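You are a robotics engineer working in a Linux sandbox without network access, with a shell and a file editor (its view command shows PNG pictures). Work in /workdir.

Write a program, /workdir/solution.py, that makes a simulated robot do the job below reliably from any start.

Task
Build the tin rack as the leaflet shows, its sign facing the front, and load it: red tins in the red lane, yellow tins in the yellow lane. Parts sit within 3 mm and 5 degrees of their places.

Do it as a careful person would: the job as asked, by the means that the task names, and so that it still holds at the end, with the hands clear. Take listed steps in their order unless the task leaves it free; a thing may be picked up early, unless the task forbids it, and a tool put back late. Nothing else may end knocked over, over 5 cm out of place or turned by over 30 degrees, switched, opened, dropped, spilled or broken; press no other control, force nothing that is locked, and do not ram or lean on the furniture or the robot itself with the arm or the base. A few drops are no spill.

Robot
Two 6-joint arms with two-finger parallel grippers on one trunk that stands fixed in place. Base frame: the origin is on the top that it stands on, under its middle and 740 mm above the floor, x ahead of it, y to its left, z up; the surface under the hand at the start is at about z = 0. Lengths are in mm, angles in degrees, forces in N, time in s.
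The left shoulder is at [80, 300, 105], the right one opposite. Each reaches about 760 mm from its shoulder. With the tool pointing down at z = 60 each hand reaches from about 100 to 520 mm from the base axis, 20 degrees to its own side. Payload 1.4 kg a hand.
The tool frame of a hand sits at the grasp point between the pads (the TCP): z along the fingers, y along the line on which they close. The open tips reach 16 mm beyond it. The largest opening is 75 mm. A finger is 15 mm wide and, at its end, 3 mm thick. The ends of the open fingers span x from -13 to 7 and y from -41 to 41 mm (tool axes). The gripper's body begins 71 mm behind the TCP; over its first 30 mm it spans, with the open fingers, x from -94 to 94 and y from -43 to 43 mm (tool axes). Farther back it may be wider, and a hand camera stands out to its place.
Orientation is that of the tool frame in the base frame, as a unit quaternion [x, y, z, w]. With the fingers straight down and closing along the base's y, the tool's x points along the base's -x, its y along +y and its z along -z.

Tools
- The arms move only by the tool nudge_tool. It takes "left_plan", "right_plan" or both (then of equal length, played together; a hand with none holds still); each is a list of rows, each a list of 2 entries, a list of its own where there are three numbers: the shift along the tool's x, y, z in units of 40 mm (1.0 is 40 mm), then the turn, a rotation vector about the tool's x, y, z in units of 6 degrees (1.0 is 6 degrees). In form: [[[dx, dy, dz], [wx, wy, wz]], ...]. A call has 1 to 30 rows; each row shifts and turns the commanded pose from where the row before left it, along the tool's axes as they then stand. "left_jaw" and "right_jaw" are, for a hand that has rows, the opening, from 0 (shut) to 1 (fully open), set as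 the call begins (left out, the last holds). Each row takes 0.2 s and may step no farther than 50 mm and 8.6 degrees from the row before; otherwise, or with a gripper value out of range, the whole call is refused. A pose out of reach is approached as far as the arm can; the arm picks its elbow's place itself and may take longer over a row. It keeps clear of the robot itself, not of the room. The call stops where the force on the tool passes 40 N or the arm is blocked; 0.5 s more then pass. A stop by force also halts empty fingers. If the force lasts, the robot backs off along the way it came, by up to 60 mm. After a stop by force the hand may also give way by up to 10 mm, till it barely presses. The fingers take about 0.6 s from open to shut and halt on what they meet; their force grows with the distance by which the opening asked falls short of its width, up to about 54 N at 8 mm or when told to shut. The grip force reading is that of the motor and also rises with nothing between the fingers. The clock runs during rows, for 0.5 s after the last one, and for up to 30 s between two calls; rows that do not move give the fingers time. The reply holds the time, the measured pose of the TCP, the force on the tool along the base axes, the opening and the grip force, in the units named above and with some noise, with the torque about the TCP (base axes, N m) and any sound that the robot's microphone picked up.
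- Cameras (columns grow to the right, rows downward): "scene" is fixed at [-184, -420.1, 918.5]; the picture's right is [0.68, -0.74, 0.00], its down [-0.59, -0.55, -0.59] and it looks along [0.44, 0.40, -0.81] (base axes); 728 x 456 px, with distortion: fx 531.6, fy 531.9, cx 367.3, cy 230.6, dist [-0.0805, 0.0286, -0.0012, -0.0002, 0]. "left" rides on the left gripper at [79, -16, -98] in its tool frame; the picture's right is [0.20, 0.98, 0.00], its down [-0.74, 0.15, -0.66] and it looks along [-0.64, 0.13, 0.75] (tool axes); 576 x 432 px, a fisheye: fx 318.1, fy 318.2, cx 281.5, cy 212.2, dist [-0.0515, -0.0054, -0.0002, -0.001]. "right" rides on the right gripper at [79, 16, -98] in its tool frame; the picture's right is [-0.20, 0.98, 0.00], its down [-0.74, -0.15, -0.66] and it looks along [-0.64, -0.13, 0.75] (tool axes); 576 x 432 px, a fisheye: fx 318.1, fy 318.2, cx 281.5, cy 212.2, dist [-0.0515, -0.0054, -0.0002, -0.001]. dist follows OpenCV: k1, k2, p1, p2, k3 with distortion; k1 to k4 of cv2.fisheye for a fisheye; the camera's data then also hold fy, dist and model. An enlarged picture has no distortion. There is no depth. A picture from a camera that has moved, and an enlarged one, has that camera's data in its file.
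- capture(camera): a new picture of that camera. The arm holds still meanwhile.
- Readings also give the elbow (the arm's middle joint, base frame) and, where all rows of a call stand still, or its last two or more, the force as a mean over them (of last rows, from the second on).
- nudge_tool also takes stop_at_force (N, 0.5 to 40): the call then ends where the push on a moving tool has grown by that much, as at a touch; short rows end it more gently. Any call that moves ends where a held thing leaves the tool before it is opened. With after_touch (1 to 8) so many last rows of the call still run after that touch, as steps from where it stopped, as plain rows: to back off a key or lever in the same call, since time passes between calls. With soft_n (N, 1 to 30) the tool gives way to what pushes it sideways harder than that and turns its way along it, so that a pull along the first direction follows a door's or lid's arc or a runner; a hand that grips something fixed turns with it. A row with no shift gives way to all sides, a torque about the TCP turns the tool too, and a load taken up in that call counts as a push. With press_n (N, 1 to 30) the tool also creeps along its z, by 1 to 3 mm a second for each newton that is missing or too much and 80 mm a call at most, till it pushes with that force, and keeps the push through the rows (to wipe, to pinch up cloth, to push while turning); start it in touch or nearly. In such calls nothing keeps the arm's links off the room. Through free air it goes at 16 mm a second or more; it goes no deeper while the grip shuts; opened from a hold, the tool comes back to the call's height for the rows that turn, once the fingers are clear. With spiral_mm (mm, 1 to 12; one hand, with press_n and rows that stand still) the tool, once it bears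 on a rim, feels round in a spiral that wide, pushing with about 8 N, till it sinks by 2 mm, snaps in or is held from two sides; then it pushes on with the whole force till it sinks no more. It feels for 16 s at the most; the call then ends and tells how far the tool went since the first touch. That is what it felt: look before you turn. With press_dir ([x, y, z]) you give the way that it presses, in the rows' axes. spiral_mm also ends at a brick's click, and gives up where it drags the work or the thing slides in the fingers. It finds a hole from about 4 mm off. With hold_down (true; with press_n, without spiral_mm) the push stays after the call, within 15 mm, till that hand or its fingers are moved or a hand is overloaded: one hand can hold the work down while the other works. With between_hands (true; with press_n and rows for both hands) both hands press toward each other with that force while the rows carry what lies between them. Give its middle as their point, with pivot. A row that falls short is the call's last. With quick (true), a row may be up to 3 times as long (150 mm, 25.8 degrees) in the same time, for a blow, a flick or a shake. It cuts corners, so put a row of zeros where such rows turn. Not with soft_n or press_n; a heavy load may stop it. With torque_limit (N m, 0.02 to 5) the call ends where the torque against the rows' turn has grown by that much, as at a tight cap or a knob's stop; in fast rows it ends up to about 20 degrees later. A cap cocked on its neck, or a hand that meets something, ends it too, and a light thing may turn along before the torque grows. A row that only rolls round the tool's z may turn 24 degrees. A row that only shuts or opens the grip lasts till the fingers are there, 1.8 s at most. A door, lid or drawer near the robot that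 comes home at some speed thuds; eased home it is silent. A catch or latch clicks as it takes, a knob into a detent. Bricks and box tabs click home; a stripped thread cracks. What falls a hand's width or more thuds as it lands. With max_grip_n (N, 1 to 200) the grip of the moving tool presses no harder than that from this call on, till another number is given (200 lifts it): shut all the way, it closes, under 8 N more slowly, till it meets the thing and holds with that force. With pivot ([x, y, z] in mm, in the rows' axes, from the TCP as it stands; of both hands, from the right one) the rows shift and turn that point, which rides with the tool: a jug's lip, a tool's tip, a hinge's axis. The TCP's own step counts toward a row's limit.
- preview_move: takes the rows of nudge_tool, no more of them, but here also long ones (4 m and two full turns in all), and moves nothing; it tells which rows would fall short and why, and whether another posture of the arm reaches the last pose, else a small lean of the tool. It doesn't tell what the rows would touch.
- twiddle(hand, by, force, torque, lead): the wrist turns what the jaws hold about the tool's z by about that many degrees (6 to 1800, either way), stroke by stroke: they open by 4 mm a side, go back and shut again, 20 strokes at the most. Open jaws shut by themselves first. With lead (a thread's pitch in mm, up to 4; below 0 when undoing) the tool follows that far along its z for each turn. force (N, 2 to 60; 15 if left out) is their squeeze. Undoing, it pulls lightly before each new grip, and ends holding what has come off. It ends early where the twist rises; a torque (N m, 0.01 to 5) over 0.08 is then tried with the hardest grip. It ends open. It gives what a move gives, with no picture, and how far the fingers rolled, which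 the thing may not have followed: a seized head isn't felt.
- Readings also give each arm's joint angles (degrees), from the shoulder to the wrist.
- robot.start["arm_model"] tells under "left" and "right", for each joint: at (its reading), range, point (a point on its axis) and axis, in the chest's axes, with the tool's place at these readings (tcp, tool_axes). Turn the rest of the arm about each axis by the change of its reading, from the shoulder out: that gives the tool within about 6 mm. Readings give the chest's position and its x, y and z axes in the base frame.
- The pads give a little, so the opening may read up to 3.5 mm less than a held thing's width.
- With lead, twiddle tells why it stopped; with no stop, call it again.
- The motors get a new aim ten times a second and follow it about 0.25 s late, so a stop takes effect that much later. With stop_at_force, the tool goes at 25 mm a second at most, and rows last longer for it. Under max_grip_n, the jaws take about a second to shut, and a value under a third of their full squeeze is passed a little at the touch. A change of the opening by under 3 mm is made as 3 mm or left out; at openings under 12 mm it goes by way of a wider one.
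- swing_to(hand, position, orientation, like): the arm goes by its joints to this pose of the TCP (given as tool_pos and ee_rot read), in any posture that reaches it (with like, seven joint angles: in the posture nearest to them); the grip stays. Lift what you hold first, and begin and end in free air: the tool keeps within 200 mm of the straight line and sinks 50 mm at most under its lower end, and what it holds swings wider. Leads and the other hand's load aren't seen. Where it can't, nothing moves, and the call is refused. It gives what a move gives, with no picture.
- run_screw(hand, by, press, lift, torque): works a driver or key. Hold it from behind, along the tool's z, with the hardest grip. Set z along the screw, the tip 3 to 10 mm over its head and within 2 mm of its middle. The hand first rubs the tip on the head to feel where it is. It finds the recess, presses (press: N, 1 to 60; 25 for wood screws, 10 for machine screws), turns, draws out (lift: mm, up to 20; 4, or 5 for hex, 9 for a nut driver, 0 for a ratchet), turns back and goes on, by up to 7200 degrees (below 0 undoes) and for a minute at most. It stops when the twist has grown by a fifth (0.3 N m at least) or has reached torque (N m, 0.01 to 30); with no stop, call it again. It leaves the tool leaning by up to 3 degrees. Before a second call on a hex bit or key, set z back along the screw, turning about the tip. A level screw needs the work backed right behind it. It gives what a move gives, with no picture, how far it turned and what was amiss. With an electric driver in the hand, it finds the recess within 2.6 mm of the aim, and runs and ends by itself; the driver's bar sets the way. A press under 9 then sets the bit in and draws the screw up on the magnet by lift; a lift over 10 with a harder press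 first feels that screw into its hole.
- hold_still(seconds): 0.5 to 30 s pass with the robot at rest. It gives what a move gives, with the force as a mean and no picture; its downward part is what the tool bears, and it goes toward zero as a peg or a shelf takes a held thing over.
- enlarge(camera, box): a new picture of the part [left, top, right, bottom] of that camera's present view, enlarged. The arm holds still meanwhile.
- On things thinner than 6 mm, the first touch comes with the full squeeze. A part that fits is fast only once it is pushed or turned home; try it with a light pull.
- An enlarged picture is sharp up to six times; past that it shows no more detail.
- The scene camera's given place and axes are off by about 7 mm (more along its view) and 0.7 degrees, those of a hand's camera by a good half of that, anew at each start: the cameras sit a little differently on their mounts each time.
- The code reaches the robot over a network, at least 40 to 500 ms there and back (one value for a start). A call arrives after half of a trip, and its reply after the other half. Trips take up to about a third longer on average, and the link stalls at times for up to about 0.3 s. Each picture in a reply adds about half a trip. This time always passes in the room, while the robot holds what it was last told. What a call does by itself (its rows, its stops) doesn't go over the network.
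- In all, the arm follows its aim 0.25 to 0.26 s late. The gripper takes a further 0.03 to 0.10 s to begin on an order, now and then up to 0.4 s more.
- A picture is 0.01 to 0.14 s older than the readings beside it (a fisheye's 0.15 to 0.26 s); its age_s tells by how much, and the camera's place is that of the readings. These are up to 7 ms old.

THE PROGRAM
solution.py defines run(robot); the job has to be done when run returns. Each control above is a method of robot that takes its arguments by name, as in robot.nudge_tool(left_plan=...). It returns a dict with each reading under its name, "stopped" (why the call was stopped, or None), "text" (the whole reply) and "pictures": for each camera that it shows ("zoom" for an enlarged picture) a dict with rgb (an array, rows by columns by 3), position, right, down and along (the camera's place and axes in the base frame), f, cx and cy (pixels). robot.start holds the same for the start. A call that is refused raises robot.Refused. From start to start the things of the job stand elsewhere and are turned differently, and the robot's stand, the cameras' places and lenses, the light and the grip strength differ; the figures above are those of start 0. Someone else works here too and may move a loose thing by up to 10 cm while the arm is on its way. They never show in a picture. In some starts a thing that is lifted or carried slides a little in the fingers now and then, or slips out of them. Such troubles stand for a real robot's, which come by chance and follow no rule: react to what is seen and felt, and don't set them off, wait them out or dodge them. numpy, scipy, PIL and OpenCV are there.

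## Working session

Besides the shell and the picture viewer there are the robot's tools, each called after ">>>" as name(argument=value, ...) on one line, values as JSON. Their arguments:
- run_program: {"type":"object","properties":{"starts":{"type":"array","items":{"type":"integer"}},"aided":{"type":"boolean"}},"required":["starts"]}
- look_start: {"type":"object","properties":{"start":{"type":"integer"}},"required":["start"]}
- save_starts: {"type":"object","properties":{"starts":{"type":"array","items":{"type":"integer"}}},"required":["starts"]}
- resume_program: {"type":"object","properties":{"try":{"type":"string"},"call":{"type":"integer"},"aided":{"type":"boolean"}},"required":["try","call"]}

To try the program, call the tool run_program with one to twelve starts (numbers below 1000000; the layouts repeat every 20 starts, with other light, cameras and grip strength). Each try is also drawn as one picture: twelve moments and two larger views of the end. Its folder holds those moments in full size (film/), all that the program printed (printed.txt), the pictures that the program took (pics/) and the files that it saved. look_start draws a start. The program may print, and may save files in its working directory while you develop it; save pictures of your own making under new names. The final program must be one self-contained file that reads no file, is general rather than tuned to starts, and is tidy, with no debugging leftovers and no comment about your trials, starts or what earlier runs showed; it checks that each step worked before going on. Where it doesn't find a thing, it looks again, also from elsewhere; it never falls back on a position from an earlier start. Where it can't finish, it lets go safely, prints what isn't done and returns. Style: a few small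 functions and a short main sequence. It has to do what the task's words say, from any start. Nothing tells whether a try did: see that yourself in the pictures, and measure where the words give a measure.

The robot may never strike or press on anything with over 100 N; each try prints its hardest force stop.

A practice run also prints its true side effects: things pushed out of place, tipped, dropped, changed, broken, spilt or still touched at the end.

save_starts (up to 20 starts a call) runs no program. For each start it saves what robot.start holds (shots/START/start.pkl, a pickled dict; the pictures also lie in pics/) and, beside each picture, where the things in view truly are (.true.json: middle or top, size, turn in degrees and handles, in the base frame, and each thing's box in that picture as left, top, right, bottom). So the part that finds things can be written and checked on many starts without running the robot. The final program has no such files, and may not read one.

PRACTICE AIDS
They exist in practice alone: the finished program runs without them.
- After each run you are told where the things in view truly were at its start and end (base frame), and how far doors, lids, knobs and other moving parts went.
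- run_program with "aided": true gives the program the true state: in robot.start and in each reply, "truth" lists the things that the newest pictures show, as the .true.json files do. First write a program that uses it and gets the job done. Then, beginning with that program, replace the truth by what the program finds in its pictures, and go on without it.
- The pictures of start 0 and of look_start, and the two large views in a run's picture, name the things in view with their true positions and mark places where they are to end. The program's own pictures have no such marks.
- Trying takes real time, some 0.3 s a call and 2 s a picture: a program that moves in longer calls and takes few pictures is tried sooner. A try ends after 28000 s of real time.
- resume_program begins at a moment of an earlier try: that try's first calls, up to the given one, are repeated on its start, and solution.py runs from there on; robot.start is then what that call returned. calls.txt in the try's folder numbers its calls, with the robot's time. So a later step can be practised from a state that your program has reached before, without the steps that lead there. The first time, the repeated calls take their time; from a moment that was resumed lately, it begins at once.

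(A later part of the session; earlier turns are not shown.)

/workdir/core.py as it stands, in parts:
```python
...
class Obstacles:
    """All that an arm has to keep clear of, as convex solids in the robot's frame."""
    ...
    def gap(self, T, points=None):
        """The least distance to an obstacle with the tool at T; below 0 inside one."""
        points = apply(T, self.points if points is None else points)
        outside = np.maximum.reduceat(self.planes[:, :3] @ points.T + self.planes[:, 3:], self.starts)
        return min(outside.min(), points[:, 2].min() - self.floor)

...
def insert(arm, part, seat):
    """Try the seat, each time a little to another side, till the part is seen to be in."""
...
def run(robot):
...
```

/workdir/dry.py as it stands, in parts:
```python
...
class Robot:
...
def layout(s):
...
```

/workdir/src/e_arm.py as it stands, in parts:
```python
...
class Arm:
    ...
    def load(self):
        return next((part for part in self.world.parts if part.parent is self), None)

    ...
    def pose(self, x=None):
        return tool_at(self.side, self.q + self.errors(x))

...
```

```bash
cd /workdir; cat src/g_look.py; cat src/i_job.py
```

```text
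# ---------------------------------------------------------------- finding things

ON_TABLE, NUDGED, LYING = (8, 8, 0.2, 0.05, 0.05, 4), (6, 6, 3, 3, 3, 5), (7, 7, 1, 0.01, 0.5, 5)
TWO_WAYS = [np.eye(4), turn(Z, 180)]
Looks = namedtuple("Looks", "patches level ways rests")
LOOKS = {BASE: Looks([(0, 200, 244)], TOP, TWO_WAYS + [turn(Z, yaw) @ shift(y=-18) for yaw in (90, 270)],
                     [(0, ON_TABLE), (12, (10, 10, 8, 5, 5, 5))]),
         KIT: Looks([(-23, 196, 12), (23, 196, 12)], 38, [way @ shift(y=46) for way in TWO_WAYS], [(0, ON_TABLE)]),
         RAMP: Looks([(0, 152, 36)], 24, TWO_WAYS, [(4, (7, 7, 5, 3, 3, 5)), (TOP, (7, 7, 8, 8, 6, 5))]),
         **{tin: Looks([(0, 64, 52)], 42, [np.eye(4)], [(36, LYING), (TIN_R, LYING), (60, (7, 7, 12, 0.01, 8, 5))]) for tin in TINS.values()}}
TABLE_VIEWS = [(330, -200), (300, -380), (500, -330), (220, -150), (300, 60), (300, 300)]


def look_at(arm, point, distance, swing=0.0, steep=15.0):
    bearing = own_bearing(arm, point) + swing
    for spread, margin, share in ((20, 40, 1), (35, 25, 0.9), (70, 25, 0.8), (180, 20, 0.7)):
        for _, q in vantages(arm, point, share * distance, bearing, steep, spread, margin):
            return travel(arm, q, opening=75)
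    raise Mishap("no view of that place")


def own_bearing(arm, point):
    return np.degrees(np.arctan2(*(point - SHOULDER[arm.side])[1::-1]))


def locate(part, picture, guesses):
    """Take the best fit from some guesses (pose, doubts) for a part, if it is a good one."""
    world, fits, before = part.world, [], (part.parent, part.anchor, part.world.x.copy(), part.world.P.copy())
    for guess in guesses:
        part.put(*guess)
        fits.append(world.measure(part, picture))
    fit, (T, sigmas) = max(zip(fits, guesses), key=lambda option: merit(option[0]))
    part.known = sound(fit, 0.68) and fit.cover > 0.75
    if part.known:
        part.put(T, np.multiply(sigmas, (5, 5, 1, 1, 1, 3)))
        world.learn(picture.eye, part, fit)
    else:
        part.parent, part.anchor, world.x, world.P = before
    return part.known


def spot(parts, picture):
    """Find in one picture as many as show of some like parts that aren't known yet."""
    arm, world, shape = picture.eye, parts[0].world, parts[0].shape
    looks = LOOKS[shape]
    rests = looks.rests if world.troubles else looks.rests[:1]
    for T in sightings(picture, arm.camera(), world.blockers(arm), shape.colour, looks.patches, looks.level):
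        missing = [part for part in parts if not part.known]
        taken = [part for part in world.parts if part.known and part.shape is shape]
        on_leaflet = T[0, 3] > 500 and T[1, 3] > world.base.pose()[1, 3] - 215
        if missing and not on_leaflet and all(np.linalg.norm((part.pose() - T)[:2, 3]) > 30 for part in taken):
            locate(missing[0], picture, [(T @ shift(z=level) @ way, sigmas) for level, sigmas in rests for way in looks.ways])


def views(world, places, arm=None):
    """Pictures of the places from above, then again from other sides."""
    for swing, place in product((0, 50, -50), places):
        point = np.array([*place, 20.0])
        eye = arm or min((one for one in world.arms if not one.load), key=lambda one: np.linalg.norm(point - SHOULDER[one.side]))
        with suppress(Mishap):
            make_way(eye.other, point)
            look_at(eye, point, 400, swing)
            yield eye.snap()


def search(arm, groups, places):
    """Look round till all parts of the groups are found."""
    for picture in views(arm.world, places, arm):
        for parts in groups:
            if not all(part.known for part in parts):
                spot(parts, picture)
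        missing = {part.shape.name for parts in groups for part in parts if not part.known}
        if not missing:
            return
    raise Mishap("not all the parts are found")


def study(arm, part, swings, distance=340.0):
    """Look at a part from several sides, which also tells the arm's errors."""
    for swing in swings:
        with suppress(Mishap):
            make_way(arm.other, part.pose()[:3, 3])
            look_at(arm, part.pose()[:3, 3], distance, swing, 28)
            arm.world.see(part, arm.snap())


def tell_ends(arm, ramp):
    """From above a ramp looks much the same either way round, so look at it from its side."""
    T = ramp.pose()
    make_way(arm.other, T[:3, 3])
    look_at(arm, T[:3, 3], 280, np.clip((heading(T) - own_bearing(arm, T[:3, 3])) % 180 - 90, -65, 65), 45)
    middle, normal = shift(z=(RAMP_LOW + RAMP_HIGH) / 2), np.array([-SLOPE, 0, 1]) / np.hypot(SLOPE, 1)
    if not locate(ramp, arm.snap(), [(T @ middle @ turn(normal, yaw) @ inv(middle), (4, 4, 4, 2, 3, 3)) for yaw in (0, 180)]):
        raise Mishap("the ramp is not where it was")
    log("NOTE ends", round(wrap(heading(ramp.pose()) - heading(T))), vector_of(inv(turn(Z, heading(ramp.pose()))) @ ramp.pose())[2:5])


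def make_way(arm, *points):
    """Take an arm out to its own side, if it is near one of the points."""
    side = np.sign(SHOULDER[arm.side][1])
    out = max([300] + [side * point[1] + 230 for point in points])
    if side * arm.pose()[1, 3] < out - 20:
        travel(arm, arm.nearest(shift(340, side * out, 170) @ DOWN))


def find_carrier(part, picture):
    """Find the base or the parts board, with all that stands in it, within a hand's width of where it was."""
    world, eye, whole = part.world, picture.eye, Shape(part.shape.name)
    pieces = [part] + part.contents
    for piece in pieces:
        whole.add(piece.shape, inv(part.pose()) @ piece.pose())
    cov, solids = np.diag(np.square((14, 14, 2, 0.4, 0.4, 4))), world.blockers(eye, *pieces)
    fits = []
    for offset in sorted(product(range(-80, 81, 40), repeat=2), key=np.linalg.norm):
        if not any(sound(fit, 0.85) for fit in fits):
            fits.append(fit_shape(picture, whole, inv(eye.camera()) @ part.pose() @ shift(*offset), cov, solids))
    fit = max(fits, key=merit)
    if sound(fit, 0.6):
        T = eye.camera() @ fit.pose
        part.put(shift(*T[:2, 3]) @ turn(Z, heading(T)), ON_TABLE)
        world.learn(eye, part, fit)
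    return sound(fit, 0.6)


def find_again(part):
    """Look for a part that has gone missing: where it was last, then all over the table."""
    world, last = part.world, part.pose()[:2, 3]
    places = [last] + sorted(np.array(TABLE_VIEWS), key=lambda place: np.linalg.norm(place - last))[:5]
    for i, picture in enumerate(views(world, places)):
        if i % len(places) == 0:
            if part.parent is world.kit:
                find_carrier(world.kit, picture)
            upright = part is world.base or part.parent is world.kit
            part.known = world.see(part, picture, least=0.7, doubts=[ON_TABLE if upright else NUDGED])
            if not part.known and part.contents:
                part.known = find_carrier(part, picture)
        if not part.known and part.shape in LOOKS:
            spot([part], picture)
        if part.known:
            return
    raise Mishap(f"the {part.shape.name} can't be found")


def survey(world):
    """Find the base and all the parts."""
    left, right = world.arms
    for arm in world.arms:
        world.see(arm, arm.lens)
        arm.line(arm.pose() @ shift(60, 0, -35), 30)
        arm.feel_friction()
    base, kit = Part(world, BASE), Part(world, KIT)
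    world.base, world.kit = base, kit
    search(left, [[base]], [(320, 60), (330, -10), (330, 130)])
    study(left, base, (40, -40))
    search(left, [[kit]], [(x, base.pose()[1, 3] + y) for x, y in ((330, 290), (290, 260), (370, 320))])
    study(left, kit, (45,), 380)
    kit.shape, plates = BARE_BOARD, [Part(world, shape) for shape, _ in PLATES]
    for plate, (_, y) in zip(plates, PLATES):
        plate.put(kit.pose() @ shift(0, y, BOARD), (0.7, 0.3, 0.1, 0.3, 0.05, 0.2), kit)
    study(right, base, (0, -40, 40))
    ramps, reds, yellows = ([Part(world, shape) for _ in range(n)] for shape, n in ((RAMP, 2), (TINS["red"], 3), (TINS["yellow"], 3)))
    search(right, [reds, yellows, ramps], TABLE_VIEWS[:4])
    basket = apply(kit.pose(), corners((-200, 200), (165, 450), (0, 100)))
    behind = max([450, base.pose()[0, 3] + 130] + [tin.pose()[0, 3] + 50 for tin in reds])
    world.surroundings = standing_things((behind, base.pose()[1, 3])) + [hull(basket)]
    return ramps, plates[3:], plates[1:3], plates[0], reds, yellows


# ---------------------------------------------------------------- the job

ALONG = turn(Z, 90)
Step = namedtuple("Step", "arm part home seats")


def snug_step(arm, part, home, depth, rests=()):
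    return Step(arm, part, home, [Seat(home, 0, depth)] + list(rests))


def tin_step(arm, tin, x, k):
    """Tin number k of a lane is let go a little uphill of where it will come to rest."""
    on_ramp = lambda y: shift(x, y, TOP - 5 + (RAMP_LOW + RAMP_HIGH) / 2 + SLOPE * (y - RAMP_Y) + TIN_R * np.hypot(1, SLOPE))
    y = WALL_Y - NOTCH + 3 + TIN_R + k * 2 * TIN_R / np.hypot(1, SLOPE)
    releases = product((8, 11), (0, 10, 20), (5, 9, 13)) if k == 2 else product((14, 22, 32), (0, 10), [1])
    depth = lambda y: TOP - 8 + np.interp(y - WALL_Y, (-66, 74), (LOW, HIGH)) + TIN_R - on_ramp(y)[2, 3]
    seats = [Seat(shift(z=high) @ on_ramp(y + spare) @ turn(X, roll), spare / 150 + high / 40, depth(y + spare) - high)
             for spare, roll, high in releases]
    return Step(arm, tin, on_ramp(y), seats)


def leaflet(world, ramps, walls, bars, sign, reds, yellows):
    """The steps in the leaflet's order, with the parts' places in the base's frame."""
    left, right = world.arms
    rests = [Seat(shift(x, 0, TOP) @ turn(Z, yaw), 0.6 if 45 <= yaw <= 90 else 0.85)
             for x, yaw in product((60,), (50, 65, 120, 135, -50, -65, -120, -135, 30, 150, -30, -150))]
    steps = [snug_step(right, ramp, shift(x, RAMP_Y, TOP - 5) @ ALONG, 5, rests) for ramp, x in zip(ramps, (-40, 40))]
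    steps += [snug_step(left, wall, shift(x, WALL_Y, TOP - 8) @ ALONG, 8) for wall, x in zip(walls, (-PITCH, 0, PITCH))]
    steps += [snug_step(left, bar, shift(0, WALL_Y + y, TOP - 8 + top - 28), 28) for bar, y, top in zip(bars[::-1], (NOTCH, -NOTCH), (HIGH, LOW))]
    steps += [snug_step(left, sign, shift(0, SIGN_Y, TOP - 8), 8)]
    return steps + [tin_step(right, tin, x, k) for tins, x in ((reds, -40), (yellows, 40))
                    for k, tin in enumerate(sorted(tins, key=lambda tin: -tin.pose()[0, 3]))]


def turning_way(base, yaw, z, arm, tool):
    """The room to spare, and the poses by which the base is carried at a height, turned by yaw and set down."""
    start, obstacles = base.pose(), Obstacles(arm, [base, arm.other], floor=-99)
    here, homes = start[:2, 3], corners(range(285, 335, 15), start[1, 3] + np.arange(-100, 101, 5), [0])[:, :2]
    at = lambda place, height, share: shift(*place, height) @ turn(Z, heading(start) + share * yaw)

    def room(way, enough=7):
        reach = min(room_of(arm.joints(T @ tool)) for T in way) - 4
        return min(2 * reach, min(obstacles.gap(T, BASE.rim) for T in way) - 7, enough) if reach > 0 else reach - 99

    def way_over(spot):
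        way = [at(place, z, 0) for place in np.linspace(here, spot, 6)] + [at(spot, z, share) for share in np.linspace(0, 1, 13)]
        return way + [at(place, z, 1) for place in np.linspace(spot, home, 6)]

    home = max(homes, key=lambda place: room([at(place, 0, 1)], 25) - abs(place[0] - 300) / 8 - abs(place[1] - 50) / 50)
    spot = max(product(range(200, 310, 20), home[1] + np.arange(-70, 71, 10)), key=lambda place: room(way_over(place)[::3], 25))
    way = way_over(spot) + [at(home, height, 1) for height in np.linspace(z, -2, 5)]
    return room(way) - (z - 26) / 12, way, arm, tool


def turn_base(base):
    """Take the bare base by its middle rib and turn it, by a quarter or so at most, till its front is nearer the robot."""
    wanted, options = wrap(-90 - heading(base.pose())), []
    tools = [shift(z=TOP + 10) @ turn(Z, side) @ DOWN for side in (90, -90)]
    for yaw in (wanted, 0.87 * wanted) if abs(wanted) < 110 else (wanted / 2, wanted / 2 - 180 * np.sign(wanted)):
        if not options or max(options, key=first)[0] < -1.5:
            options += [turning_way(base, yaw, z, arm, tool) for z, arm, tool in product((26, 38, 55, 75), base.world.arms, tools)]
    room, way, arm, tool = max(options, key=first)
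    log("turn", round(room, 1), round(heading(way[-1])), way[8][:3, 3], way[-1][:3, 3], arm.side)
    if room < -7:
        raise Mishap("there is no room to turn the base")
    make_way(arm.other, base.pose()[:3, 3], way[8][:3, 3])
    pick(base, Grip(1, arm, np.eye(4), tool, None), way[0][2, 3] - base.pose()[2, 3])
    path = [arm.nearest(T @ inv(base.pose()) @ arm.pose()) for T in way[:1] * 4 + way]
    for i in range(0, len(path), 5):
        arm.swing(path[i:i + 5], touching=i + 5 >= len(path))
        log("base", vector_of(base.pose()), arm.sag)
    check_grip(arm, base)
    let_go(arm, base)
    base.put(way[-1] @ shift(z=2), ON_TABLE)
    base.known = False


def askew(base):
    return abs(wrap(heading(base.pose()) + 90)) > 22 or apply(base.pose(), BASE.rim)[:, 2].max() > TOP + 5.5


def guess_landing(step):
    """A part that was lost just over its seat, or over the place it came from, has most likely dropped in there."""
    part, base = step.part, step.part.world.base
    if part.origin and not part.parent:
        for T, parent in (part.origin[1:], (base.pose() @ step.home, base)):
            if misfit(part, T)[0] < 20:
                part.put(T, (4, 1, 1, 1, 1, 1), parent)


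def at_home(step):
    across, up = misfit(step.part, step.part.world.base.pose() @ step.home)
    log("home?", step.part.known, vector_of(inv(step.part.world.base.pose() @ step.home) @ step.part.pose()), round(across, 1), round(up, 1))
    loose = step.part.shape.round
    return step.part.parent is step.part.world.base and across < (12 if loose else 6) and up < (5 if loose else 2.7)


def bring(step):
    """Take the step's part, unless a hand has it already, put it down and see where it has come to rest."""
    part, world = step.part, step.part.world
    if part.parent in world.arms:
        grip = held_grip(part, step.seats)
        if grip.ease < -0.8 or world.troubles % 4 == 3:
            return put_back(grip.arm)
        watch(part, grip)
    else:
        if part.shape is RAMP:
            tell_ends(step.arm, part)
        worthwhile = [seat for seat in step.seats if seat.depth or misfit(part, world.base.pose() @ seat.pose)[0] > 30]
        grip = choose_grip(step.arm, part, worthwhile)
        watch(part, grip)
        pick(part, grip)
    arm = grip.arm
    place(arm, part, grip.seat)
    if part.shape.round:
        part.put(world.base.pose() @ step.home, (1.5, 2, 1, 0.01, 1, 1), world.base)
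    if grip.seat.depth:
        part.known = behold(arm, part, [NUDGED])
    else:
        part.put(world.base.pose() @ grip.seat.pose, (2, 2, 0.3, 0.2, 0.2, 1), world.base)


def back_off(world):
    """Note any load that is lost, and raise any hand that is close to something."""
    for arm in world.arms:
        if arm.load:
            with suppress(Mishap):
                check_grip(arm, arm.load)
        obstacles = Obstacles(arm)
        rise = 0 if world.base.known else 115 - apply(arm.pose(), obstacles.points)[:, 2].min()
        if rise > 0 or obstacles.gap(arm.pose()) < 12:
            arm.line(shift(z=max(rise, 30)) @ arm.pose())


def advance(step):
    """Do the next thing that the step needs. True once its part is seen in its place."""
    part, base = step.part, step.part.world.base
    if base.parent:
        put_back(base.parent)
    elif not base.known:
        find_again(base)
    elif askew(base) and not base.contents:
        turn_base(base)
    elif not part.known:
        guess_landing(step)
        find_again(part)
    elif at_home(step):
        return True
    else:
        bring(step)
    return False


def do(step):
    """Work on a step till its part is seen in its place, starting over after each mishap."""
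    world, troubled = step.part.world, None
    world.troubles = 0
    for _ in range(16):
        try:
            if troubled:
                back_off(world)
            if advance(step):
                return
            troubled = None
        except (Mishap, world.robot.Refused) as mishap:
            log("MISHAP", mishap); trouble(step, mishap)
            world.troubles, troubled = world.troubles + 1, mishap
    raise Mishap(troubled or f"the {step.part.shape.name} doesn't stay in its place")


def withdraw(world):
    """Put back whatever is still held and take the hands clear."""
    for arm in world.arms * 2:
        with suppress(Mishap, world.robot.Refused):
            back_off(world)
            if arm.load:
                put_back(arm)
            travel(arm, arm.park)


def run(robot):
    world, steps = World(robot), None
    try:
        steps = leaflet(world, *survey(world))
        while steps:
            do(steps[0])
            steps.pop(0)
        print("The rack is built and loaded.")
    except (Mishap, robot.Refused) as mishap:
        undone = ", ".join(step.part.shape.name for step in steps) if steps else "all parts"
        print(f"Stopped because {mishap}. Not in place: {undone}.")
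    withdraw(world)
```

```bash
cd /workdir; cat src/h_grip.py; cat devrun.py; cat build.py; cat sm.sh
```

```text
# ---------------------------------------------------------------- taking and placing

Handling = namedtuple("Handling", "offsets tips twins slack dip bite")
UPRIGHT = [np.eye(4)]
LEANING = [shift(z=17) @ turn(X, lean) @ shift(z=abs(lean) / 4 - 17) for lean in (0, -8, 8, -16, 16)]
ROLLED = [turn(Z, yaw) @ turn(X, roll) for yaw in (0, 180) for roll in range(-30, 31, 10)]
HANDLING = {WALL: Handling((5, -10, 20), 25, UPRIGHT, 4, 4, 6), RAMP: Handling((12, 25, 0), 8.5, LEANING, 3, 0, 5),
            BAR: Handling((-36, -26, -16, 16, 26, 36), 15, TWO_WAYS, 5, 0, 8),
            SIGN: Handling((-36, -26, -16, 16, 26, 36), 15, UPRIGHT, 4, 5, 6),
            **{tin: Handling((0, -6, 6, -12, 12), -17, ROLLED, 14, 12, 8) for tin in TINS.values()}}
SLID = (5, 0, 10, 0, 4, 0), (10, 0, 15, 0, 20, 0)
PECKS = [(0, 0)] + [(1.5 * size * x, 1.2 * size * y) for size in (1, 2) for x, y in ((1, 1), (-1, -1), (1, -1), (-1, 1))]
Seat = namedtuple("Seat", "pose cost depth end", defaults=(0, 1))
Grip = namedtuple("Grip", "ease arm twin tool seat")


def ease_of(obstacles, T, points, rise):
    """From 0 (just possible) to 1, how well the tool can be at T, rise from there and move along its fingers."""
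    room = lambda U: room_of(obstacles.arm.joints(U))
    free = (min(room(T), room(shift(z=rise) @ T), room(T @ shift(z=-55)) + 15) - 3) / 8
    return free if free < 0 else min(free, (min(obstacles.gap(T @ shift(z=-back), points) for back in (0, 20)) - 0.5) / 4, 1)


def best_seat(obstacles, part, tool, seats):
    """How easy the easiest of the seats is with the tool at this pose on the part, and that seat."""
    points, base = hand_shape(part.shape.thickness + 5).rim, part.world.base.pose()
    return max(((ease_of(obstacles, base @ seat.pose @ tool, points, seat.depth + 7) - seat.cost, seat)
                for seat in seats), key=first)


def grips(arm, part, seats):
    """Merits and grips that suit both where the part is and one of its seats."""
    how, points = HANDLING[part.shape], hand_shape(part.shape.thickness + 18).rim
    here, there = Obstacles(arm, [arm.other]), Obstacles(arm, [arm.other, part])
    for x, tilt, side in product(how.offsets, range(-50, 51, 5), (0, 180)):
        height = how.tips + 16 * np.cos(np.radians(tilt)) + (how.tips > 0) * 7 * abs(np.sin(np.radians(tilt)))
        tool = shift(x, 0, height) @ turn(Z, side) @ DOWN @ turn(Y, tilt)
        ease, twin = max(((ease_of(here, part.pose() @ twin @ tool, points, 12) - abs(twin[1, 2]) * (2 if part.shape is RAMP else 0.5), twin)
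                          for twin in how.twins), key=first)
        if ease > -0.5:
            other, seat = best_seat(there, part, tool, seats)
            cost = abs(tilt) / 100 + abs(x - max(how.offsets[0], 0)) / 100 + (part.shape in (BAR, SIGN)) * inv(tool)[0, 3] / 300
            yield min(ease, other) + 0.2 * (ease + other) - cost, Grip(min(ease, other), arm, twin, tool, seat)


def choose_grip(arm, part, seats):
    """The best grip of this arm or, where that is poor, of the other one."""
    options = list(grips(arm, part, seats))
    if not options or max(options, key=first)[1].ease < 0.2:
        options += [(merit - 0.2, grip) for merit, grip in grips(arm.other, part, seats)]
    grip = max(options, key=first, default=(0, None))[1]
    if grip is None or grip.ease < -0.5:
        raise Mishap(f"there is no way to grip the {part.shape.name}")
    log("grip", part.shape.name, round(grip.ease, 2), grip.tool[:3, 3], grip.tool[:3, 2], grip.twin[1, :3], vector_of(grip.seat.pose), grip.arm.side)
    return grip


def held_grip(part, seats):
    """The grip that a hand has on the part now, with the seat that suits it best."""
    arm, tool = part.parent, inv(part.pose()) @ part.parent.pose()
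    ease, seat = best_seat(Obstacles(arm, [arm.other]), part, tool, seats)
    return Grip(ease + seat.cost, arm, np.eye(4), tool, seat)


def check_grip(arm, part):
    """The fingers' opening tells whether the part is still between them."""
    if abs(arm.opening + 1 - part.shape.thickness) > 2.6 or arm.opening < 0.8:
        if part.parent is arm:
            part.put(part.pose(), (3, 3, 8, 3, 3, 3))
        part.known = False
        arm.jaw(min(part.shape.thickness + 22, 73))
        raise Mishap(f"the {part.shape.name} is not between the fingers")


def release(arm, opening):
    arm.jaw(opening)
    arm.line(arm.pose() @ shift(z=-55))


def pick(part, grip, lift=50):
    """Take the part, looking on the way in that it is still there, and lift it clear."""
    world, arm = part.world, grip.arm
    goal = lambda back: part.pose() @ grip.twin @ grip.tool @ shift(z=-back)
    travel(arm, arm.nearest(goal(60)), opening=min(part.shape.thickness + 22, 73))
    in_rails = part.parent is world.kit
    part.doubt((4 if part.shape.round else 1.5, 1.5, 0.5, 0, 0, 0.5))
    for back, least in ((22, 0.6), (0, 0.5)):
        picture = arm.snap()
        if not (world.see(part, picture, least=least, doubts=[] if in_rails else [NUDGED]) or world.see(part, picture, sure=0.8)):
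            part.known = False
            raise Mishap(f"the {part.shape.name} is not where it was")
        arm.line(goal(back), 12)
    arm.jaw(0)
    check_grip(arm, part)
    start, off = arm.pose(), vector_of(inv(goal(0)) @ arm.pose()) * (1, 0, 1, 0, 1, 0)
    if in_rails:
        arm.line(shift(z=22) @ start, 12, touching=True)
        log("rise", (arm.pose() - start)[:3, 3])
        if arm.pose()[2, 3] < start[2, 3] + 12:
            arm.line(start, 12, touching=True)
            release(arm, part.shape.thickness + 16)
            world.kit.doubt(ON_TABLE)
            part.known = False
            raise Mishap(f"the {part.shape.name} sticks in its rails")
    part.origin = start, part.pose(), part.parent
    part.put(arm.pose() @ inv(grip.tool @ pose_of(off)), (2, 0.6, 2, 0.7, 1.5, 0.7), arm)
    arm.line(shift(z=lift) @ start, 12)
    check_grip(arm, part)


def blur_of(lens, camera, shape, T, solids):
    """How unsure, in mm, a picture from that camera pose would leave a shape at T."""
    M = inv(camera) @ T
    edges = seen_edges(lens, shape, M, [(inv(camera) @ U, planes, margin) for U, planes, margin in solids if planes is not shape.solids[0]])
    J = edge_motion(lens, M, edges)[3] * np.linalg.norm(M[:3, 3]) / 300 if len(edges) else np.zeros((0, 6))
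    return np.sqrt(np.diag(inv(J.T @ J + 0.1 * np.eye(6))) @ (1, 1, 1, 1, 1, 1))


def watch(part, grip):
    """Bring the free hand out of the way, to where its camera will best see the rack and the part over its seat."""
    world, arm, eye, base = part.world, grip.arm, grip.arm.other, part.world.base.pose()
    T, tool = shift(z=grip.seat.depth / 2) @ base @ grip.seat.pose, grip.tool
    if part.shape.round:
        return make_way(eye, T[:3, 3], part.pose()[:3, 3])
    hand = hand_shape(part.shape.thickness)
    solids = [(other.pose(), planes, 0.0) for other in world.parts if other.known and other is not part for planes in other.shape.solids]
    solids += [(T @ tool, planes, 1.5) for planes in hand.solids]
    working = limbs(arm.side, joints_for(arm.side, T @ tool)[0])
    solids += [(np.eye(4), planes, 0.0) for planes in working]
    ends = [np.vstack([apply(shift(z=z) @ U @ tool, hand.rim) for z in (0, 70)]) for U in (T, part.pose() @ grip.twin)]
    busy, berth = [hull(np.vstack(ends))] + [hull(points) for points in ends] + working, 60 + 20 * min(world.troubles, 3)

    def cost(q):
        pose = tool_at(eye.side, q + eye.errors())
        gaps = [(apply(pose, eye.shape.rim) @ planes[:, :3].T + planes[:, 3]).max(1).min() for planes in busy]
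        if min(gaps[1:]) < berth:
            return 99 + berth - min(gaps[1:])
        fingers = [(pose, planes, 1.5) for planes in hand_shape(75).solids]
        blur = sum(blur_of(eye.lens, pose @ eye.mount, shape, U, solids + fingers) for shape, U in ((part.shape, T), (BASE, base)))
        stale = world.troubles > 0 and np.linalg.norm((pose @ eye.mount - eye.camera())[:3, 3]) < 80
        return np.log(blur) + max(0, 100 - gaps[0]) / 40 + 0.5 * stale

    point = apply(base, (0, 0, 45))
    options = [(cost(eye.q) - 0.15, eye.q)]
    for good, distance, aside in ((0.9, 390, 10), (3, 420, 28), (4, 480, 28)):
        if min(options, key=first)[0] > good:
            views = list(vantages(eye, point, distance, own_bearing(eye, point), 45, 55, 40, aside))
            options += [(cost(q) + extra / 10, q) for extra, q in views[::len(views) // 70 + 1]]
    best = min(options, key=first)
    log("watch", round(np.exp(best[0]), 2), best[1])
    if best[1] is not eye.q:
        travel(eye, best[1], opening=75)


def built(world, *shapes):
    return [part for part in world.base.contents if part.shape in shapes]


def overlook(eye, part, own=False):
    """A picture of the rack and a part, by the hand that handles it or the watching one. It tells where the rack is."""
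    world, base = eye.world, eye.world.base
    picture = eye.snap(None if own else np.vstack([apply(thing.pose(), thing.shape.rim) for thing in (base, part)]))
    marks = built(world, WALL, BAR) if part.shape.round else built(world, WALL) if part.shape is BAR else []
    seen = [world.see(base, picture, least=0.75) if own else world.see(base, picture, doubts=((3, 3, 0, 0, 0, 2),))]
    seen += [world.see(mark, picture, least=0.7, sure=0.85) for mark in marks]
    if not any(seen) and own == part.shape.round:
        base.known = False
        raise Mishap("the rack is not where it was")
    return picture


def behold(arm, part, doubts):
    """Measure a part against the rack: a tin by the arm's own camera, other parts by both arms' cameras."""
    eyes = (arm,) if part.shape.round else (arm.other, arm)
    return arm.world.see(part, *[overlook(eye, part, eye is arm) for eye in eyes], doubts=doubts)


def check_held(arm, part):
    check_grip(arm, part)
    part.doubt((1, 0, 1, 0, 0.7, 0))
    if not behold(arm, part, SLID):
        raise Mishap(f"the {part.shape.name} in the hand can't be made out")


def target(part, seat):
    """The seat's pose in the robot's frame; that of a bar or a tin is moved over as far as the walls lean."""
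    base = part.world.base.pose()
    tops = [apply(inv(base) @ wall.pose(), (seat.pose[1, 3] - WALL_Y, 0, LOW))[0] for wall in built(part.world, WALL)]
    lean = np.mean(tops) if part.shape is BAR else np.median(tops) if part.shape.round else 0
    return base @ shift(lean) @ seat.pose


def misfit(part, T):
    """How far any point of the part is from where it would be at the pose T: across, and upward."""
    off = apply(part.pose(), part.shape.rim) - apply(T, part.shape.rim)
    return np.linalg.norm(off[:, :2], axis=1).max(), off[:, 2].max()


def way_down(arm, part, seat, offset=(0, 0), clearance=6):
    """Joint readings that take the held part from over its seat to a little below it.

    One corner dips in first and is pushed to its end of the seat; then the part is levelled.
    """
    how, rim, T = HANDLING[part.shape], part.shape.rim, target(part, seat) @ shift(*offset)
    corner = shift(*T[:3, 3]) @ turn(Z, heading(T)) @ shift(*rim[np.argmax(rim @ (seat.end, 0, -10))] * (1, 0, 1))
    tool, inside = inv(corner) @ T @ inv(part.pose()) @ arm.pose(), max(seat.depth - how.bite, 0)
    dip = seat.end * how.dip * (seat.depth > 0)
    push = 5.5 * np.sign(dip)
    stages = np.array([(-push, seat.depth + clearance, dip), (-push, inside, dip), (push, inside, dip), (push, inside, 0), (0, inside, 0), (0, -1.5, 0)])
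    way = [stages[0]] + [point for a, b in zip(stages, stages[1:]) for point in np.linspace(a, b, int(abs(b - a).max() / 3.6 + 1.99))[1:]]
    return [arm.nearest(corner @ shift(along, 0, height) @ turn(Y, tilt) @ tool) for along, height, tilt in way]


def line_up(arm, part, seat, offset):
    """Hover with the part just over its seat till the cameras agree. Gives the way down from there."""
    way = way_down(arm, part, seat, offset)
    for _ in range(3):
        arm.hover(way[0])
        check_held(arm, part)
        better = way_down(arm, part, seat, offset)
        change = arm.apart(arm.q, better[0])
        log("change", round(change, 2))
        if change < 0.9 and arm.apart(way[0], better[0]) < 1.2:
            return way
        way = better
        if change < 3:
            break
    arm.hover(way[0])
    return way


def lower(arm, way):
    """Go down by stages, urging the shoulder on where it trails. Stop where the load is caught."""
    urge, free = np.zeros(6), arm.upthrust
    for i in range(1, len(way), 4):
        stage = way[i:i + 4]
        arm.swing([q + urge for q in stage], touching=True)
        while arm.above(stage[-1]) > 2:
            log("lag", round(arm.above(stage[-1]), 1), round(arm.above(arm.aim), 1), round(arm.upthrust - free, 1))
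            if arm.above(arm.aim) > 11 or arm.upthrust > free + 6:
                return
            urge[1] += 0.35
            arm.swing([stage[-1] + urge], touching=True)


def let_go(arm, part):
    part.put(part.pose(), (1.5, 1.5, 1.5, 1, 1, 0.7), None if part.shape is BASE else arm.world.base)
    release(arm, part.shape.thickness + (7 if part.shape.round else 10))


def put_back(arm):
    """Lower the load onto the place that it was taken from, and let go."""
    part, (tool, T, parent) = arm.load, arm.load.origin
    sunk = max(0, apply(T, part.shape.rim)[:, 2].min() - apply(tool, arm.load_points())[:, 2].min())
    way = [arm.nearest(shift(z=height) @ tool) for height in np.arange(50 + sunk, -3, -2.5)]
    travel(arm, way[0], 35)
    arm.hover(way[0])
    lower(arm, way)
    part.put(T, (5, 2, 1, 1, 1, 2), parent)
    part.known = False
    arm.jaw(part.shape.thickness + 3)
    release(arm, part.shape.thickness + 12)


def insert(arm, part, seat):
    """Try the seat, each time a little to another side, till the part is seen to be in."""
    slack = HANDLING[part.shape].slack
    for offset in PECKS:
        if held_grip(part, [seat]).ease < -0.8:
            raise Mishap(f"the {part.shape.name} has turned in the fingers")
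        for wall in built(arm.world, WALL):
            wall.doubt((0, 0, 0, 0.4, 0, 0))
        way = line_up(arm, part, seat, offset)
        log("entry", offset, vector_of(inv(shift(z=seat.depth) @ target(part, seat)) @ part.pose()), "lean", (inv(arm.world.base.pose() @ seat.pose) @ target(part, seat))[0, 3].round(1))
        lower(arm, way)
        log("felt", vector_of(inv(target(part, seat)) @ part.pose()), round(misfit(part, target(part, seat))[1], 1))
        arm.world.base.doubt((0.5, 0.5, 0, 0, 0, 0.2))
        if misfit(part, target(part, seat))[1] < slack + 2:
            check_held(arm, part)
            log("seen", vector_of(inv(target(part, seat)) @ part.pose()), round(misfit(part, target(part, seat))[1], 1))
            if misfit(part, target(part, seat))[1] < slack:
                return
    raise Mishap(f"the {part.shape.name} doesn't go in")


def place(arm, part, seat):
    """Carry the held part to its seat, put it in and let go."""
    seat = max((seat._replace(end=end) for end in (1, -1)), key=lambda seat: room_of(way_down(arm, part, seat, clearance=25)[0]))
    travel(arm, way_down(arm, part, seat, clearance=25)[0], 35)
    check_held(arm, part)
    if seat.depth:
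        insert(arm, part, seat)
    else:
        arm.swing(way_down(arm, part, seat)[:-1], touching=True)
    let_go(arm, part)
# ---- development helpers (never in the final file)
import pickle, time
np.set_printoptions(precision=2,suppress=True,linewidth=170)
LOG=open('log.txt','w')
def log(*a): print(*a,file=LOG,flush=True)
def truth_pose(t):
    n=t['name']; c=np.array(t['centre'],float); yaw=t['yaw']; z0=t['foot_top_z'][0]
    if n=='tin rack base': return BASE, shift(c[0],c[1],z0)@turn(Z,yaw)
    if n=='lane wall': return WALL, shift(c[0],c[1],z0)@turn(Z,yaw+90)
    if n=='cross bar': return BAR, shift(c[0],c[1],z0)@turn(Z,yaw)
    if n=='rack sign': return SIGN, shift(c[0],c[1],z0)@turn(Z,yaw)
    if n=='lane ramp': return RAMP, shift(c[0],c[1],c[2]-16)@turn(Z,yaw+90)
    if n=='tomato paste tin': return TINS['red'], shift(*c)@turn(Z,yaw)
    if n=='chilli paste tin': return TINS['yellow'], shift(*c)@turn(Z,yaw)
    return None,None
_n=[0,None,None,0]
_measure=World.measure
_init=Picture.__init__
def _pinit(self,data,eye):
    _init(self,data,eye); self.data=data
Picture.__init__=_pinit
def _m(self,thing,picture):
    eye=picture.eye; guess,cov=self.expect(eye,thing); bl=self.blockers(eye,thing)
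    t0=time.process_time()
    f=_measure(self,thing,picture)
    if _n[1] is not picture:
        _n[0]+=1; _n[1]=picture; _n[3]=0
        im=cv2.resize(picture.data['rgb'][...,::-1],None,fx=1.5,fy=1.5,interpolation=cv2.INTER_CUBIC)
        _n[2]=(255*(im/255.)**0.7).astype(np.uint8)
    e=seen_edges(picture,thing.shape,f.pose,bl)
    for u,v in picture.project(apply(f.pose,e[:,:3])):
        cv2.circle(_n[2],(int((u+0.5)*24-8),int((v+0.5)*24-8)),9,(0,255,0) if f.share>=0.6 else (0,0,255),-1,cv2.LINE_AA,4)
    cv2.imwrite(f'o{_n[0]:03d}.jpg',_n[2],[1,88])
    pickle.dump(dict(pic=picture.data,name=thing.shape.name,guess=guess,cov=cov,blockers=bl,pose=f.pose,opening=eye.opening),open(f'm{_n[0]:03d}_{_n[3]}.pkl','wb')); _n[3]+=1
    log(f'  o{_n[0]:03d} {eye.side[0]} {thing.shape.name:10s} {f.share:.2f}/{f.support:.2f}/{f.count} d',vector_of(inv(guess)@f.pose),'s',np.sqrt(np.diag(cov)),f'{time.process_time()-t0:.1f}s')
    return f
World.measure=_m
class Spy:
    def __init__(s,robot): s.r=robot; s.n=0; s.spent={}; s.t0=time.time(); s.start=robot.start; s.Refused=robot.Refused
    def __getattr__(s,name):
        f=getattr(s.r,name)
        def call(**k):
            t0=time.time(); r=f(**k); s.n+=1; s.spent[name]=s.spent.get(name,0)+time.time()-t0
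            if 'time' in r and name not in('capture','enlarge'): s.last=r
            if 'truth' in r: s.truth=r['truth']
            if name not in('capture','enlarge','preview_move'):
                side='left' if 'left_plan' in k else 'right'
                o={a:(np.round(b,1).tolist() if not isinstance(b,str) else b) for a,b in k.items() if 'plan' not in a}
                extra=' '.join(l for l in r['text'].split('\n') if l.split(':')[0] not in s.start and 'mean force' not in l and 'joints allow' not in l)
                log(f"#{s.n} {r['time']:.0f}s {side[0]} {len(k.get(side+'_plan',[]))} {o or ''} p",np.array(r[side+'_tool_pos']).round(1),'f',np.array(r.get(side+'_mean force',r[side+'_wrist_force'])).round(),'q',np.array(r[side+'_joint angles'])[[0,1,3,4,5,6]].round().astype(int),'g',r[side+'_finger_gap'],r['stopped'] or '',extra[:300])
            return r
        return call

# ---- checkpoints
import copyreg, os, glob, io
def _shape_named(n,o): return hand_shape(o) if n=='hand' else globals()[n]if n in globals() else TINS[n]
class _P(pickle.Pickler):
    def persistent_id(s,o):
        if isinstance(o,Spy): return ('robot',0)
        if isinstance(o,Shape):
            for n,v in list(globals().items())+list(TINS.items()):
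                if v is o: return (n,0)
            return ('hand',75)
def checkpoint(tag,world,state):
    with open(f'ck_{tag}_{world.robot.n}.pkl','wb') as f: _P(f).dump((world,state))
    log('== checkpoint',tag,'call',world.robot.n,'real',round(time.time()-world.robot.t0),{k[:4]:round(v) for k,v in world.robot.spent.items()})
def restore(path,robot):
    class U(pickle.Unpickler):
        def persistent_load(s,k): return robot if k[0]=='robot' else _shape_named(*k)
        def find_class(s,m,n): return globals()[n] if n in('World','Arm','Part','Picture','Step','Seat') else super().find_class(m,n)
    world,state=U(open(path,'rb')).load()
    for a in world.arms: a.shape=hand_shape(round(a.opening*2)/2)
    return world,state
import sys as _sys, types as _types
_mod=_types.ModuleType('devsol'); _sys.modules['devsol']=_mod
for _c in (World,Arm,Part,Picture): _c.__module__='devsol'; setattr(_mod,_c.__name__,_c)
_st={}
def trouble(step,mishap):
    _st['n']+=1; _st['all']+=1; print('  step',_st['k'],'call',_st['world'].robot.n,mishap)
    checkpoint(f"{_st['k']}m{_st['n']}",_st['world'],(_st['found'],_st['k']))
    if _st['n']>=_st['cfg'].get('mishaps',4): raise KeyboardInterrupt
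def run(robot):
    robot=Spy(robot)
    cfg=eval(open('/workdir/cfg.txt').read())
    if cfg.get('resume'):
        path=glob.glob('/workdir/runs/%s*/ck_%s_*.pkl'%cfg['resume'])[0]
        world,(found,k0)=restore(path,robot); robot.n=int(path.split('_')[-1][:-4])
        if 'm' in str(cfg['resume'][1]):
            real=advance
            def once(step): globals()['advance']=real; raise Mishap('resumed')
            globals()['advance']=once
    else:
        world=World(robot); found=survey(world); k0=0
        for p in world.parts: log(p.shape.name,vector_of(p.pose()))
    steps=leaflet(world,*found); _st.update(world=world,found=found,cfg=cfg,all=0)
    try:
        for k,step in enumerate(steps):
            if k0<=k<cfg.get('until',99) and k not in cfg.get('skip',()):
                _st.update(k=k,n=0); checkpoint(k,world,(found,k))
                try: do(step)
                except KeyboardInterrupt:
                    back_off(world)
                    if any(a.load for a in world.arms) or _st['all']>=9 or not world.base.known: raise
                    print('SKIPPED step',k)
    except (KeyboardInterrupt,Mishap) as e: print('STOPPED at step',k,e); return
    checkpoint(min(cfg.get('until',99),len(steps)),world,(found,cfg.get('until',99)))
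    if 'until' not in cfg:
        withdraw(world)
    print('done, real',round(time.time()-robot.t0))
import sys,glob
parts=sorted(f for f in glob.glob('/workdir/src/[a-x]_*.py'))
s=''.join(open(f).read() for f in parts)
open('/workdir/core.py','w').write(s)
for extra in sys.argv[1:]: s+='\n'+open(extra).read()
open('/workdir/solution.py','w').write(s)
#!/bin/bash
# sm.sh RUNDIRPREFIX : one line per step
for D in $(ls -d /workdir/runs/$1*); do echo "## $D"
python3 - $D <<'P'
import sys,re
out=''
for l in open(sys.argv[1]+'/log.txt'):
    l=re.sub(r'\s+',' ',l.strip())
    if l.startswith('=='): print(out); w=l.split(); out=f'{w[2]}@{w[4]}/{w[6]}s'
    elif l.startswith('grip'): out+=' '+l.split(' [')[0][5:]
    elif l.startswith('watch'): out+=' w'+l.split()[1]
    elif l.startswith('change'): out+=' c'+l.split()[1]
    elif l.startswith('felt'): out+=' F'+l.split()[-1]
    elif l.startswith('seen'): out+=' S'+l.split()[-1]
    elif l.startswith('home?') and float(l.split()[-2])<100: out+=' H'+'/'.join(l.split()[-2:])+('' if 'True' in l else '?')
    elif l.startswith(('MISHAP','SYNC','turn','NOTE')): out+=' '+l[:90]
    elif l.startswith('PREVIEW'): out+=' P'
    elif re.match(r'o\d+',l) and ' base ' not in l and out and not (' wall ' in l and int(out.split('@')[0].split('m')[0])>4) and not (' cross ' in l and int(out.split('@')[0].split('m')[0])>7):
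        m=re.match(r'(o\d+) (\w) (.*?) ([\d.]+)/([\d.]+)/(\d+) d \[(.*?)\]',l); d=[float(x) for x in m.group(7).split()]
        if float(m.group(4))<0.7 or max(map(abs,d[:3]))>5.5 and 'c' in out[-7:]+'c' and float(m.group(4))>0 and max(map(abs,d))>6.5: out+=f' <{m.group(1)}{m.group(2)} {m.group(3)[:4]} {m.group(4)}/{m.group(5)} {[round(x) for x in d]}>'.replace(', ',',')
print(out)
P
done
```

```bash
cd /workdir; cat cfg.txt; cat dryall.sh; python3 build.py devrun.py; timeout 560 bash dryall.sh 2>&1 | tail -30 | cut -c1-220; python3 build.py devrun.py
```

```text
{}
export OMP_NUM_THREADS=1 OPENBLAS_NUM_THREADS=1
timeout 560 python3 dry.py 15,0,1,2,3,4,5,6,7,8 > /tmp/d1.txt 2>&1 &
timeout 560 python3 dry.py 9,10,11,12,13,14,16,17,18,19 > /tmp/d2.txt 2>&1; wait; cat /tmp/d1.txt /tmp/d2.txt | uniq
The rack is built and loaded.
5 ok sim 581 calls 249 pics 139 cpu 23
The rack is built and loaded.
6 ok sim 527 calls 229 pics 131 cpu 23
    MISHAP ramp the base can't be found
The rack is built and loaded.
7 ok sim 673 calls 287 pics 147 cpu 63
The rack is built and loaded.
8 ok sim 555 calls 240 pics 135 cpu 27
The rack is built and loaded.
9 ok sim 608 calls 255 pics 140 cpu 25
The rack is built and loaded.
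10 ok sim 557 calls 239 pics 138 cpu 25
    MISHAP ramp the base can't be found
The rack is built and loaded.
11 ok sim 597 calls 261 pics 136 cpu 84
The rack is built and loaded.
12 ok sim 555 calls 242 pics 135 cpu 24
The rack is built and loaded.
13 ok sim 560 calls 239 pics 141 cpu 25
The rack is built and loaded.
14 ok sim 651 calls 274 pics 151 cpu 30
The rack is built and loaded.
16 ok sim 531 calls 229 pics 130 cpu 23
The rack is built and loaded.
17 ok sim 536 calls 230 pics 131 cpu 25
The rack is built and loaded.
18 ok sim 572 calls 243 pics 134 cpu 26
The rack is built and loaded.
19 ok sim 554 calls 240 pics 134 cpu 25
```

```bash
cd /workdir; cat dry.py; head -20 /tmp/d1.txt
```

```text
# kinematic dry run of the whole flow on true layouts (no pictures): finds planning failures
from devlib import *
import json,traceback
VERB=os.environ.get('V')
core.log=lambda *a: print('     ',*a) if VERB and a[0] not in('hover','change','entry','felt','seen','home?','lag') else None
core.trouble=lambda step,m: (print('    MISHAP',step.part.shape.name,m), (_ for _ in ()).throw(KeyboardInterrupt()) if R.bump() else None)
class Robot:
    Refused=ZeroDivisionError
    def __init__(s,start):
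        s.start=start; s.t=0; s.calls=0; s.pics=0; s.T={}; s.gap={'left':75,'right':75}; s.n=0; s.thick=0; s.mingap=99
        for side in s.gap:
            T=shift(*start[side+'_tool_pos']); T[:3,:3]=Rot.from_quat(start[side+'_ee_rot']).as_matrix(); s.T[side]=T
    def bump(s): s.n+=1; return s.n>4
    def nudge_tool(s,**k):
        for side in s.gap:
            for r in k.get(side+'_plan',[]):
                v=np.r_[np.array(r[0])*40,np.array(r[1])*6]; assert np.linalg.norm(v[:3])<50 and np.linalg.norm(v[3:])<8.6,v
                s.T[side]=s.T[side]@pose_of(v); s.t+=0.2
            if side+'_jaw' in k: s.gap[side]=k[side+'_jaw']*75 or s.thick-1
        s.t+=0.8; s.calls+=1; r={'stopped':None,'text':''}
        for side in s.gap: r.update({side+'_tool_pos':s.T[side][:3,3],side+'_ee_rot':Rot.from_matrix(s.T[side][:3,:3]).as_quat(),side+'_finger_gap':s.gap[side],side+'_wrist_force':[0,0,0]})
        return r
    def preview_move(s,**k): s.t+=0.3; return {'text':''}
def snap(self,points=None): R.pics+=1; R.t+=0.4; return self.lens
Arm.snap=snap; World.see=lambda *a,**k: True
_pick=core.pick
def pick(part,*a): R.thick=part.shape.thickness; return _pick(part,*a)
core.pick=pick
def spot(parts,picture):
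    arm=picture.eye
    for T in TRUTH.get(parts[0].shape,[]):
        missing=[p for p in parts if not p.known]; w=arm.world
        if missing and arm.lens.shows(apply(inv(arm.camera()),apply(T,parts[0].shape.rim))).mean()>0.9 and all(np.linalg.norm((p.pose()-T)[:2,3])>30 for p in w.parts if p.known and p.shape is parts[0].shape): missing[0].put(T,np.ones(6))
core.spot=spot
def locate(part,picture,guesses):
    c=inv(part.pose())@picture.eye.camera(); return True
core.locate=locate
_travel=core.travel
def travel(arm,*a,**k):
    t0=time.process_time(); r=_travel(arm,*a,**k); dt=time.process_time()-t0
    if dt>2: print('    slow travel',round(dt,1),arm.load and arm.load.shape.name)
core.travel=travel
def layout(s):
    things={}
    for f in glob.glob(f'/workdir/shots/{s}/**/*.true.json',recursive=True):
        t=json.load(open(f)); t=t.get('things',t) if isinstance(t,dict) else t
        for x in t: things[(x['name'],tuple(x['centre']))]=x
    out={}
    for x in things.values():
        sh,T=truth_pose(x)
        if sh: out.setdefault(sh,[]).append(T)
    out[KIT]=[out[SIGN][0]@shift(0,115,-9)]
    return out
if __name__=='__main__':
  for s in map(int,sys.argv[1].split(',')):
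    TRUTH=layout(s); R=Robot(pickle.load(open(f'/workdir/shots/{s}/start.pkl','rb'))); t0=time.process_time()
    try: core.run(R); msg='ok'
    except (Mishap,KeyboardInterrupt) as e: msg='FAIL '+repr(e)+' '+' > '.join(f.name for f in traceback.extract_tb(e.__traceback__))
    print(s,msg,'sim',round(R.t),'calls',R.calls,'pics',R.pics,'cpu',round(time.process_time()-t0),flush=True)
    MISHAP ramp the base can't be found
The rack is built and loaded.
15 ok sim 571 calls 247 pics 133 cpu 58
The rack is built and loaded.
0 ok sim 565 calls 241 pics 135 cpu 23
The rack is built and loaded.
1 ok sim 555 calls 240 pics 135 cpu 23
The rack is built and loaded.
2 ok sim 525 calls 227 pics 130 cpu 22
The rack is built and loaded.
3 ok sim 566 calls 240 pics 133 cpu 25
The rack is built and loaded.
4 ok sim 561 calls 239 pics 138 cpu 24
The rack is built and loaded.
5 ok sim 581 calls 249 pics 139 cpu 23
The rack is built and loaded.
6 ok sim 527 calls 229 pics 131 cpu 23
    MISHAP ramp the base can't be found
The rack is built and loaded.
7 ok sim 673 calls 287 pics 147 cpu 63
```

```bash
cd /workdir; cat > /tmp/dbg.py <<'E'
import sys; sys.path.insert(0,'/workdir')
import dry, core, traceback
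from dry import *
_la=core.look_at
def la(*a,**k):
    try: return _la(*a,**k)
    except core.Mishap as e: print('look_at fails',e,a[0].side,a[0].pose()[:3,3].round(),a[0].q.round(),a[0].sag.round(1)); raise
core.look_at=la
_mw=core.make_way
def mw(*a,**k):
    try: return _mw(*a,**k)
    except core.Mishap as e: print('make_way fails',e,a[0].side,a[0].pose()[:3,3].round(),a[0].q.round(),a[0].sag.round(1), core.Obstacles(a[0]).gap(a[0].pose())); raise
core.make_way=mw
_tb=core.tell_ends
def te(*a): raise KeyboardInterrupt
core.tell_ends=te
s=15
dry.TRUTH=layout(s); dry.R=Robot(pickle.load(open(f'/workdir/shots/{s}/start.pkl','rb')))
try: core.run(dry.R)
except KeyboardInterrupt: pass
E
V=1 timeout 300 python3 /tmp/dbg.py 2>&1 | cut -c1-200 | head -40
```

```text
      friction [0. 0. 0. 0. 0. 0.]
      friction [0. 0. 0. 0. 0. 0.]
      turn 2.9 -78 [220.  43.  75.] [285.  13.  -2.] left
      base [296.51  29.11  85.72  -0.6   -1.08   5.01] [-0.    3.55  2.43 -2.63 -1.66  0.  ]
      base [218.51  43.86  74.53   0.41   0.49   5.  ] [ 0.    3.34  2.57 -2.96 -1.47  0.  ]
      base [224.97  40.89  75.56   0.02  -1.29 -22.54] [ 0.    3.27  2.71 -2.5  -2.2  -0.  ]
      base [227.55  35.09  77.01  -0.45  -2.43 -56.96] [ 0.    3.23  2.94 -1.22 -2.96 -0.  ]
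      base [238.28  28.22  77.82  -0.77  -2.32 -77.63] [ 0.    3.32  3.16  0.04 -3.16 -0.  ]
      base [287.69   8.56  79.75  -0.61  -1.67 -77.64] [-0.    3.76  3.27  0.65 -3.15 -0.  ]
      base [285.36  12.39  -1.48  -0.11  -0.31 -77.65] [-0.    3.76  3.27  0.65 -3.15 -0.  ]
look_at fails there is no clear way left [247.  45.  14.] [ -58.   25.  101.   70.   -6. -110.] [-0.   1.1  1.   0.2 -0.9  0. ]
look_at fails there is no clear way left [247.  45.  14.] [ -58.   25.  101.   70.   -6. -110.] [-0.   1.1  1.   0.2 -0.9  0. ]
make_way fails there is no clear way left [247.  45.  14.] [ -58.   25.  101.   70.   -6. -110.] [-0.   1.1  1.   0.2 -0.9  0. ] -9.065113090295522
make_way fails there is no clear way left [247.  45.  14.] [ -58.   25.  101.   70.   -6. -110.] [-0.   1.1  1.   0.2 -0.9  0. ] -9.065113090295522
look_at fails there is no clear way left [247.  45.  14.] [ -58.   25.  101.   70.   -6. -110.] [-0.   1.1  1.   0.2 -0.9  0. ]
make_way fails there is no clear way left [247.  45.  14.] [ -58.   25.  101.   70.   -6. -110.] [-0.   1.1  1.   0.2 -0.9  0. ] -9.065113090295522
look_at fails there is no clear way left [247.  45.  14.] [ -58.   25.  101.   70.   -6. -110.] [-0.   1.1  1.   0.2 -0.9  0. ]
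look_at fails there is no clear way left [247.  45.  14.] [ -58.   25.  101.   70.   -6. -110.] [-0.   1.1  1.   0.2 -0.9  0. ]
make_way fails there is no clear way left [247.  45.  14.] [ -58.   25.  101.   70.   -6. -110.] [-0.   1.1  1.   0.2 -0.9  0. ] -9.065113090295522
make_way fails there is no clear way left [247.  45.  14.] [ -58.   25.  101.   70.   -6. -110.] [-0.   1.1  1.   0.2 -0.9  0. ] -9.065113090295522
look_at fails there is no clear way left [247.  45.  14.] [ -58.   25.  101.   70.   -6. -110.] [-0.   1.1  1.   0.2 -0.9  0. ]
make_way fails there is no clear way left [247.  45.  14.] [ -58.   25.  101.   70.   -6. -110.] [-0.   1.1  1.   0.2 -0.9  0. ] -9.065113090295522
look_at fails there is no clear way left [247.  45.  14.] [ -58.   25.  101.   70.   -6. -110.] [-0.   1.1  1.   0.2 -0.9  0. ]
look_at fails there is no clear way left [247.  45.  14.] [ -58.   25.  101.   70.   -6. -110.] [-0.   1.1  1.   0.2 -0.9  0. ]
make_way fails there is no clear way left [247.  45.  14.] [ -58.   25.  101.   70.   -6. -110.] [-0.   1.1  1.   0.2 -0.9  0. ] -9.065113090295522
make_way fails there is no clear way left [247.  45.  14.] [ -58.   25.  101.   70.   -6. -110.] [-0.   1.1  1.   0.2 -0.9  0. ] -9.065113090295522
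look_at fails there is no clear way left [247.  45.  14.] [ -58.   25.  101.   70.   -6. -110.] [-0.   1.1  1.   0.2 -0.9  0. ]
make_way fails there is no clear way left [247.  45.  14.] [ -58.   25.  101.   70.   -6. -110.] [-0.   1.1  1.   0.2 -0.9  0. ] -9.065113090295522
      MISHAP the base can't be found
    MISHAP ramp the base can't be found
```

```bash
cd /workdir; cat cfg.txt; python3 build.py devrun.py
```

```text
{}
```

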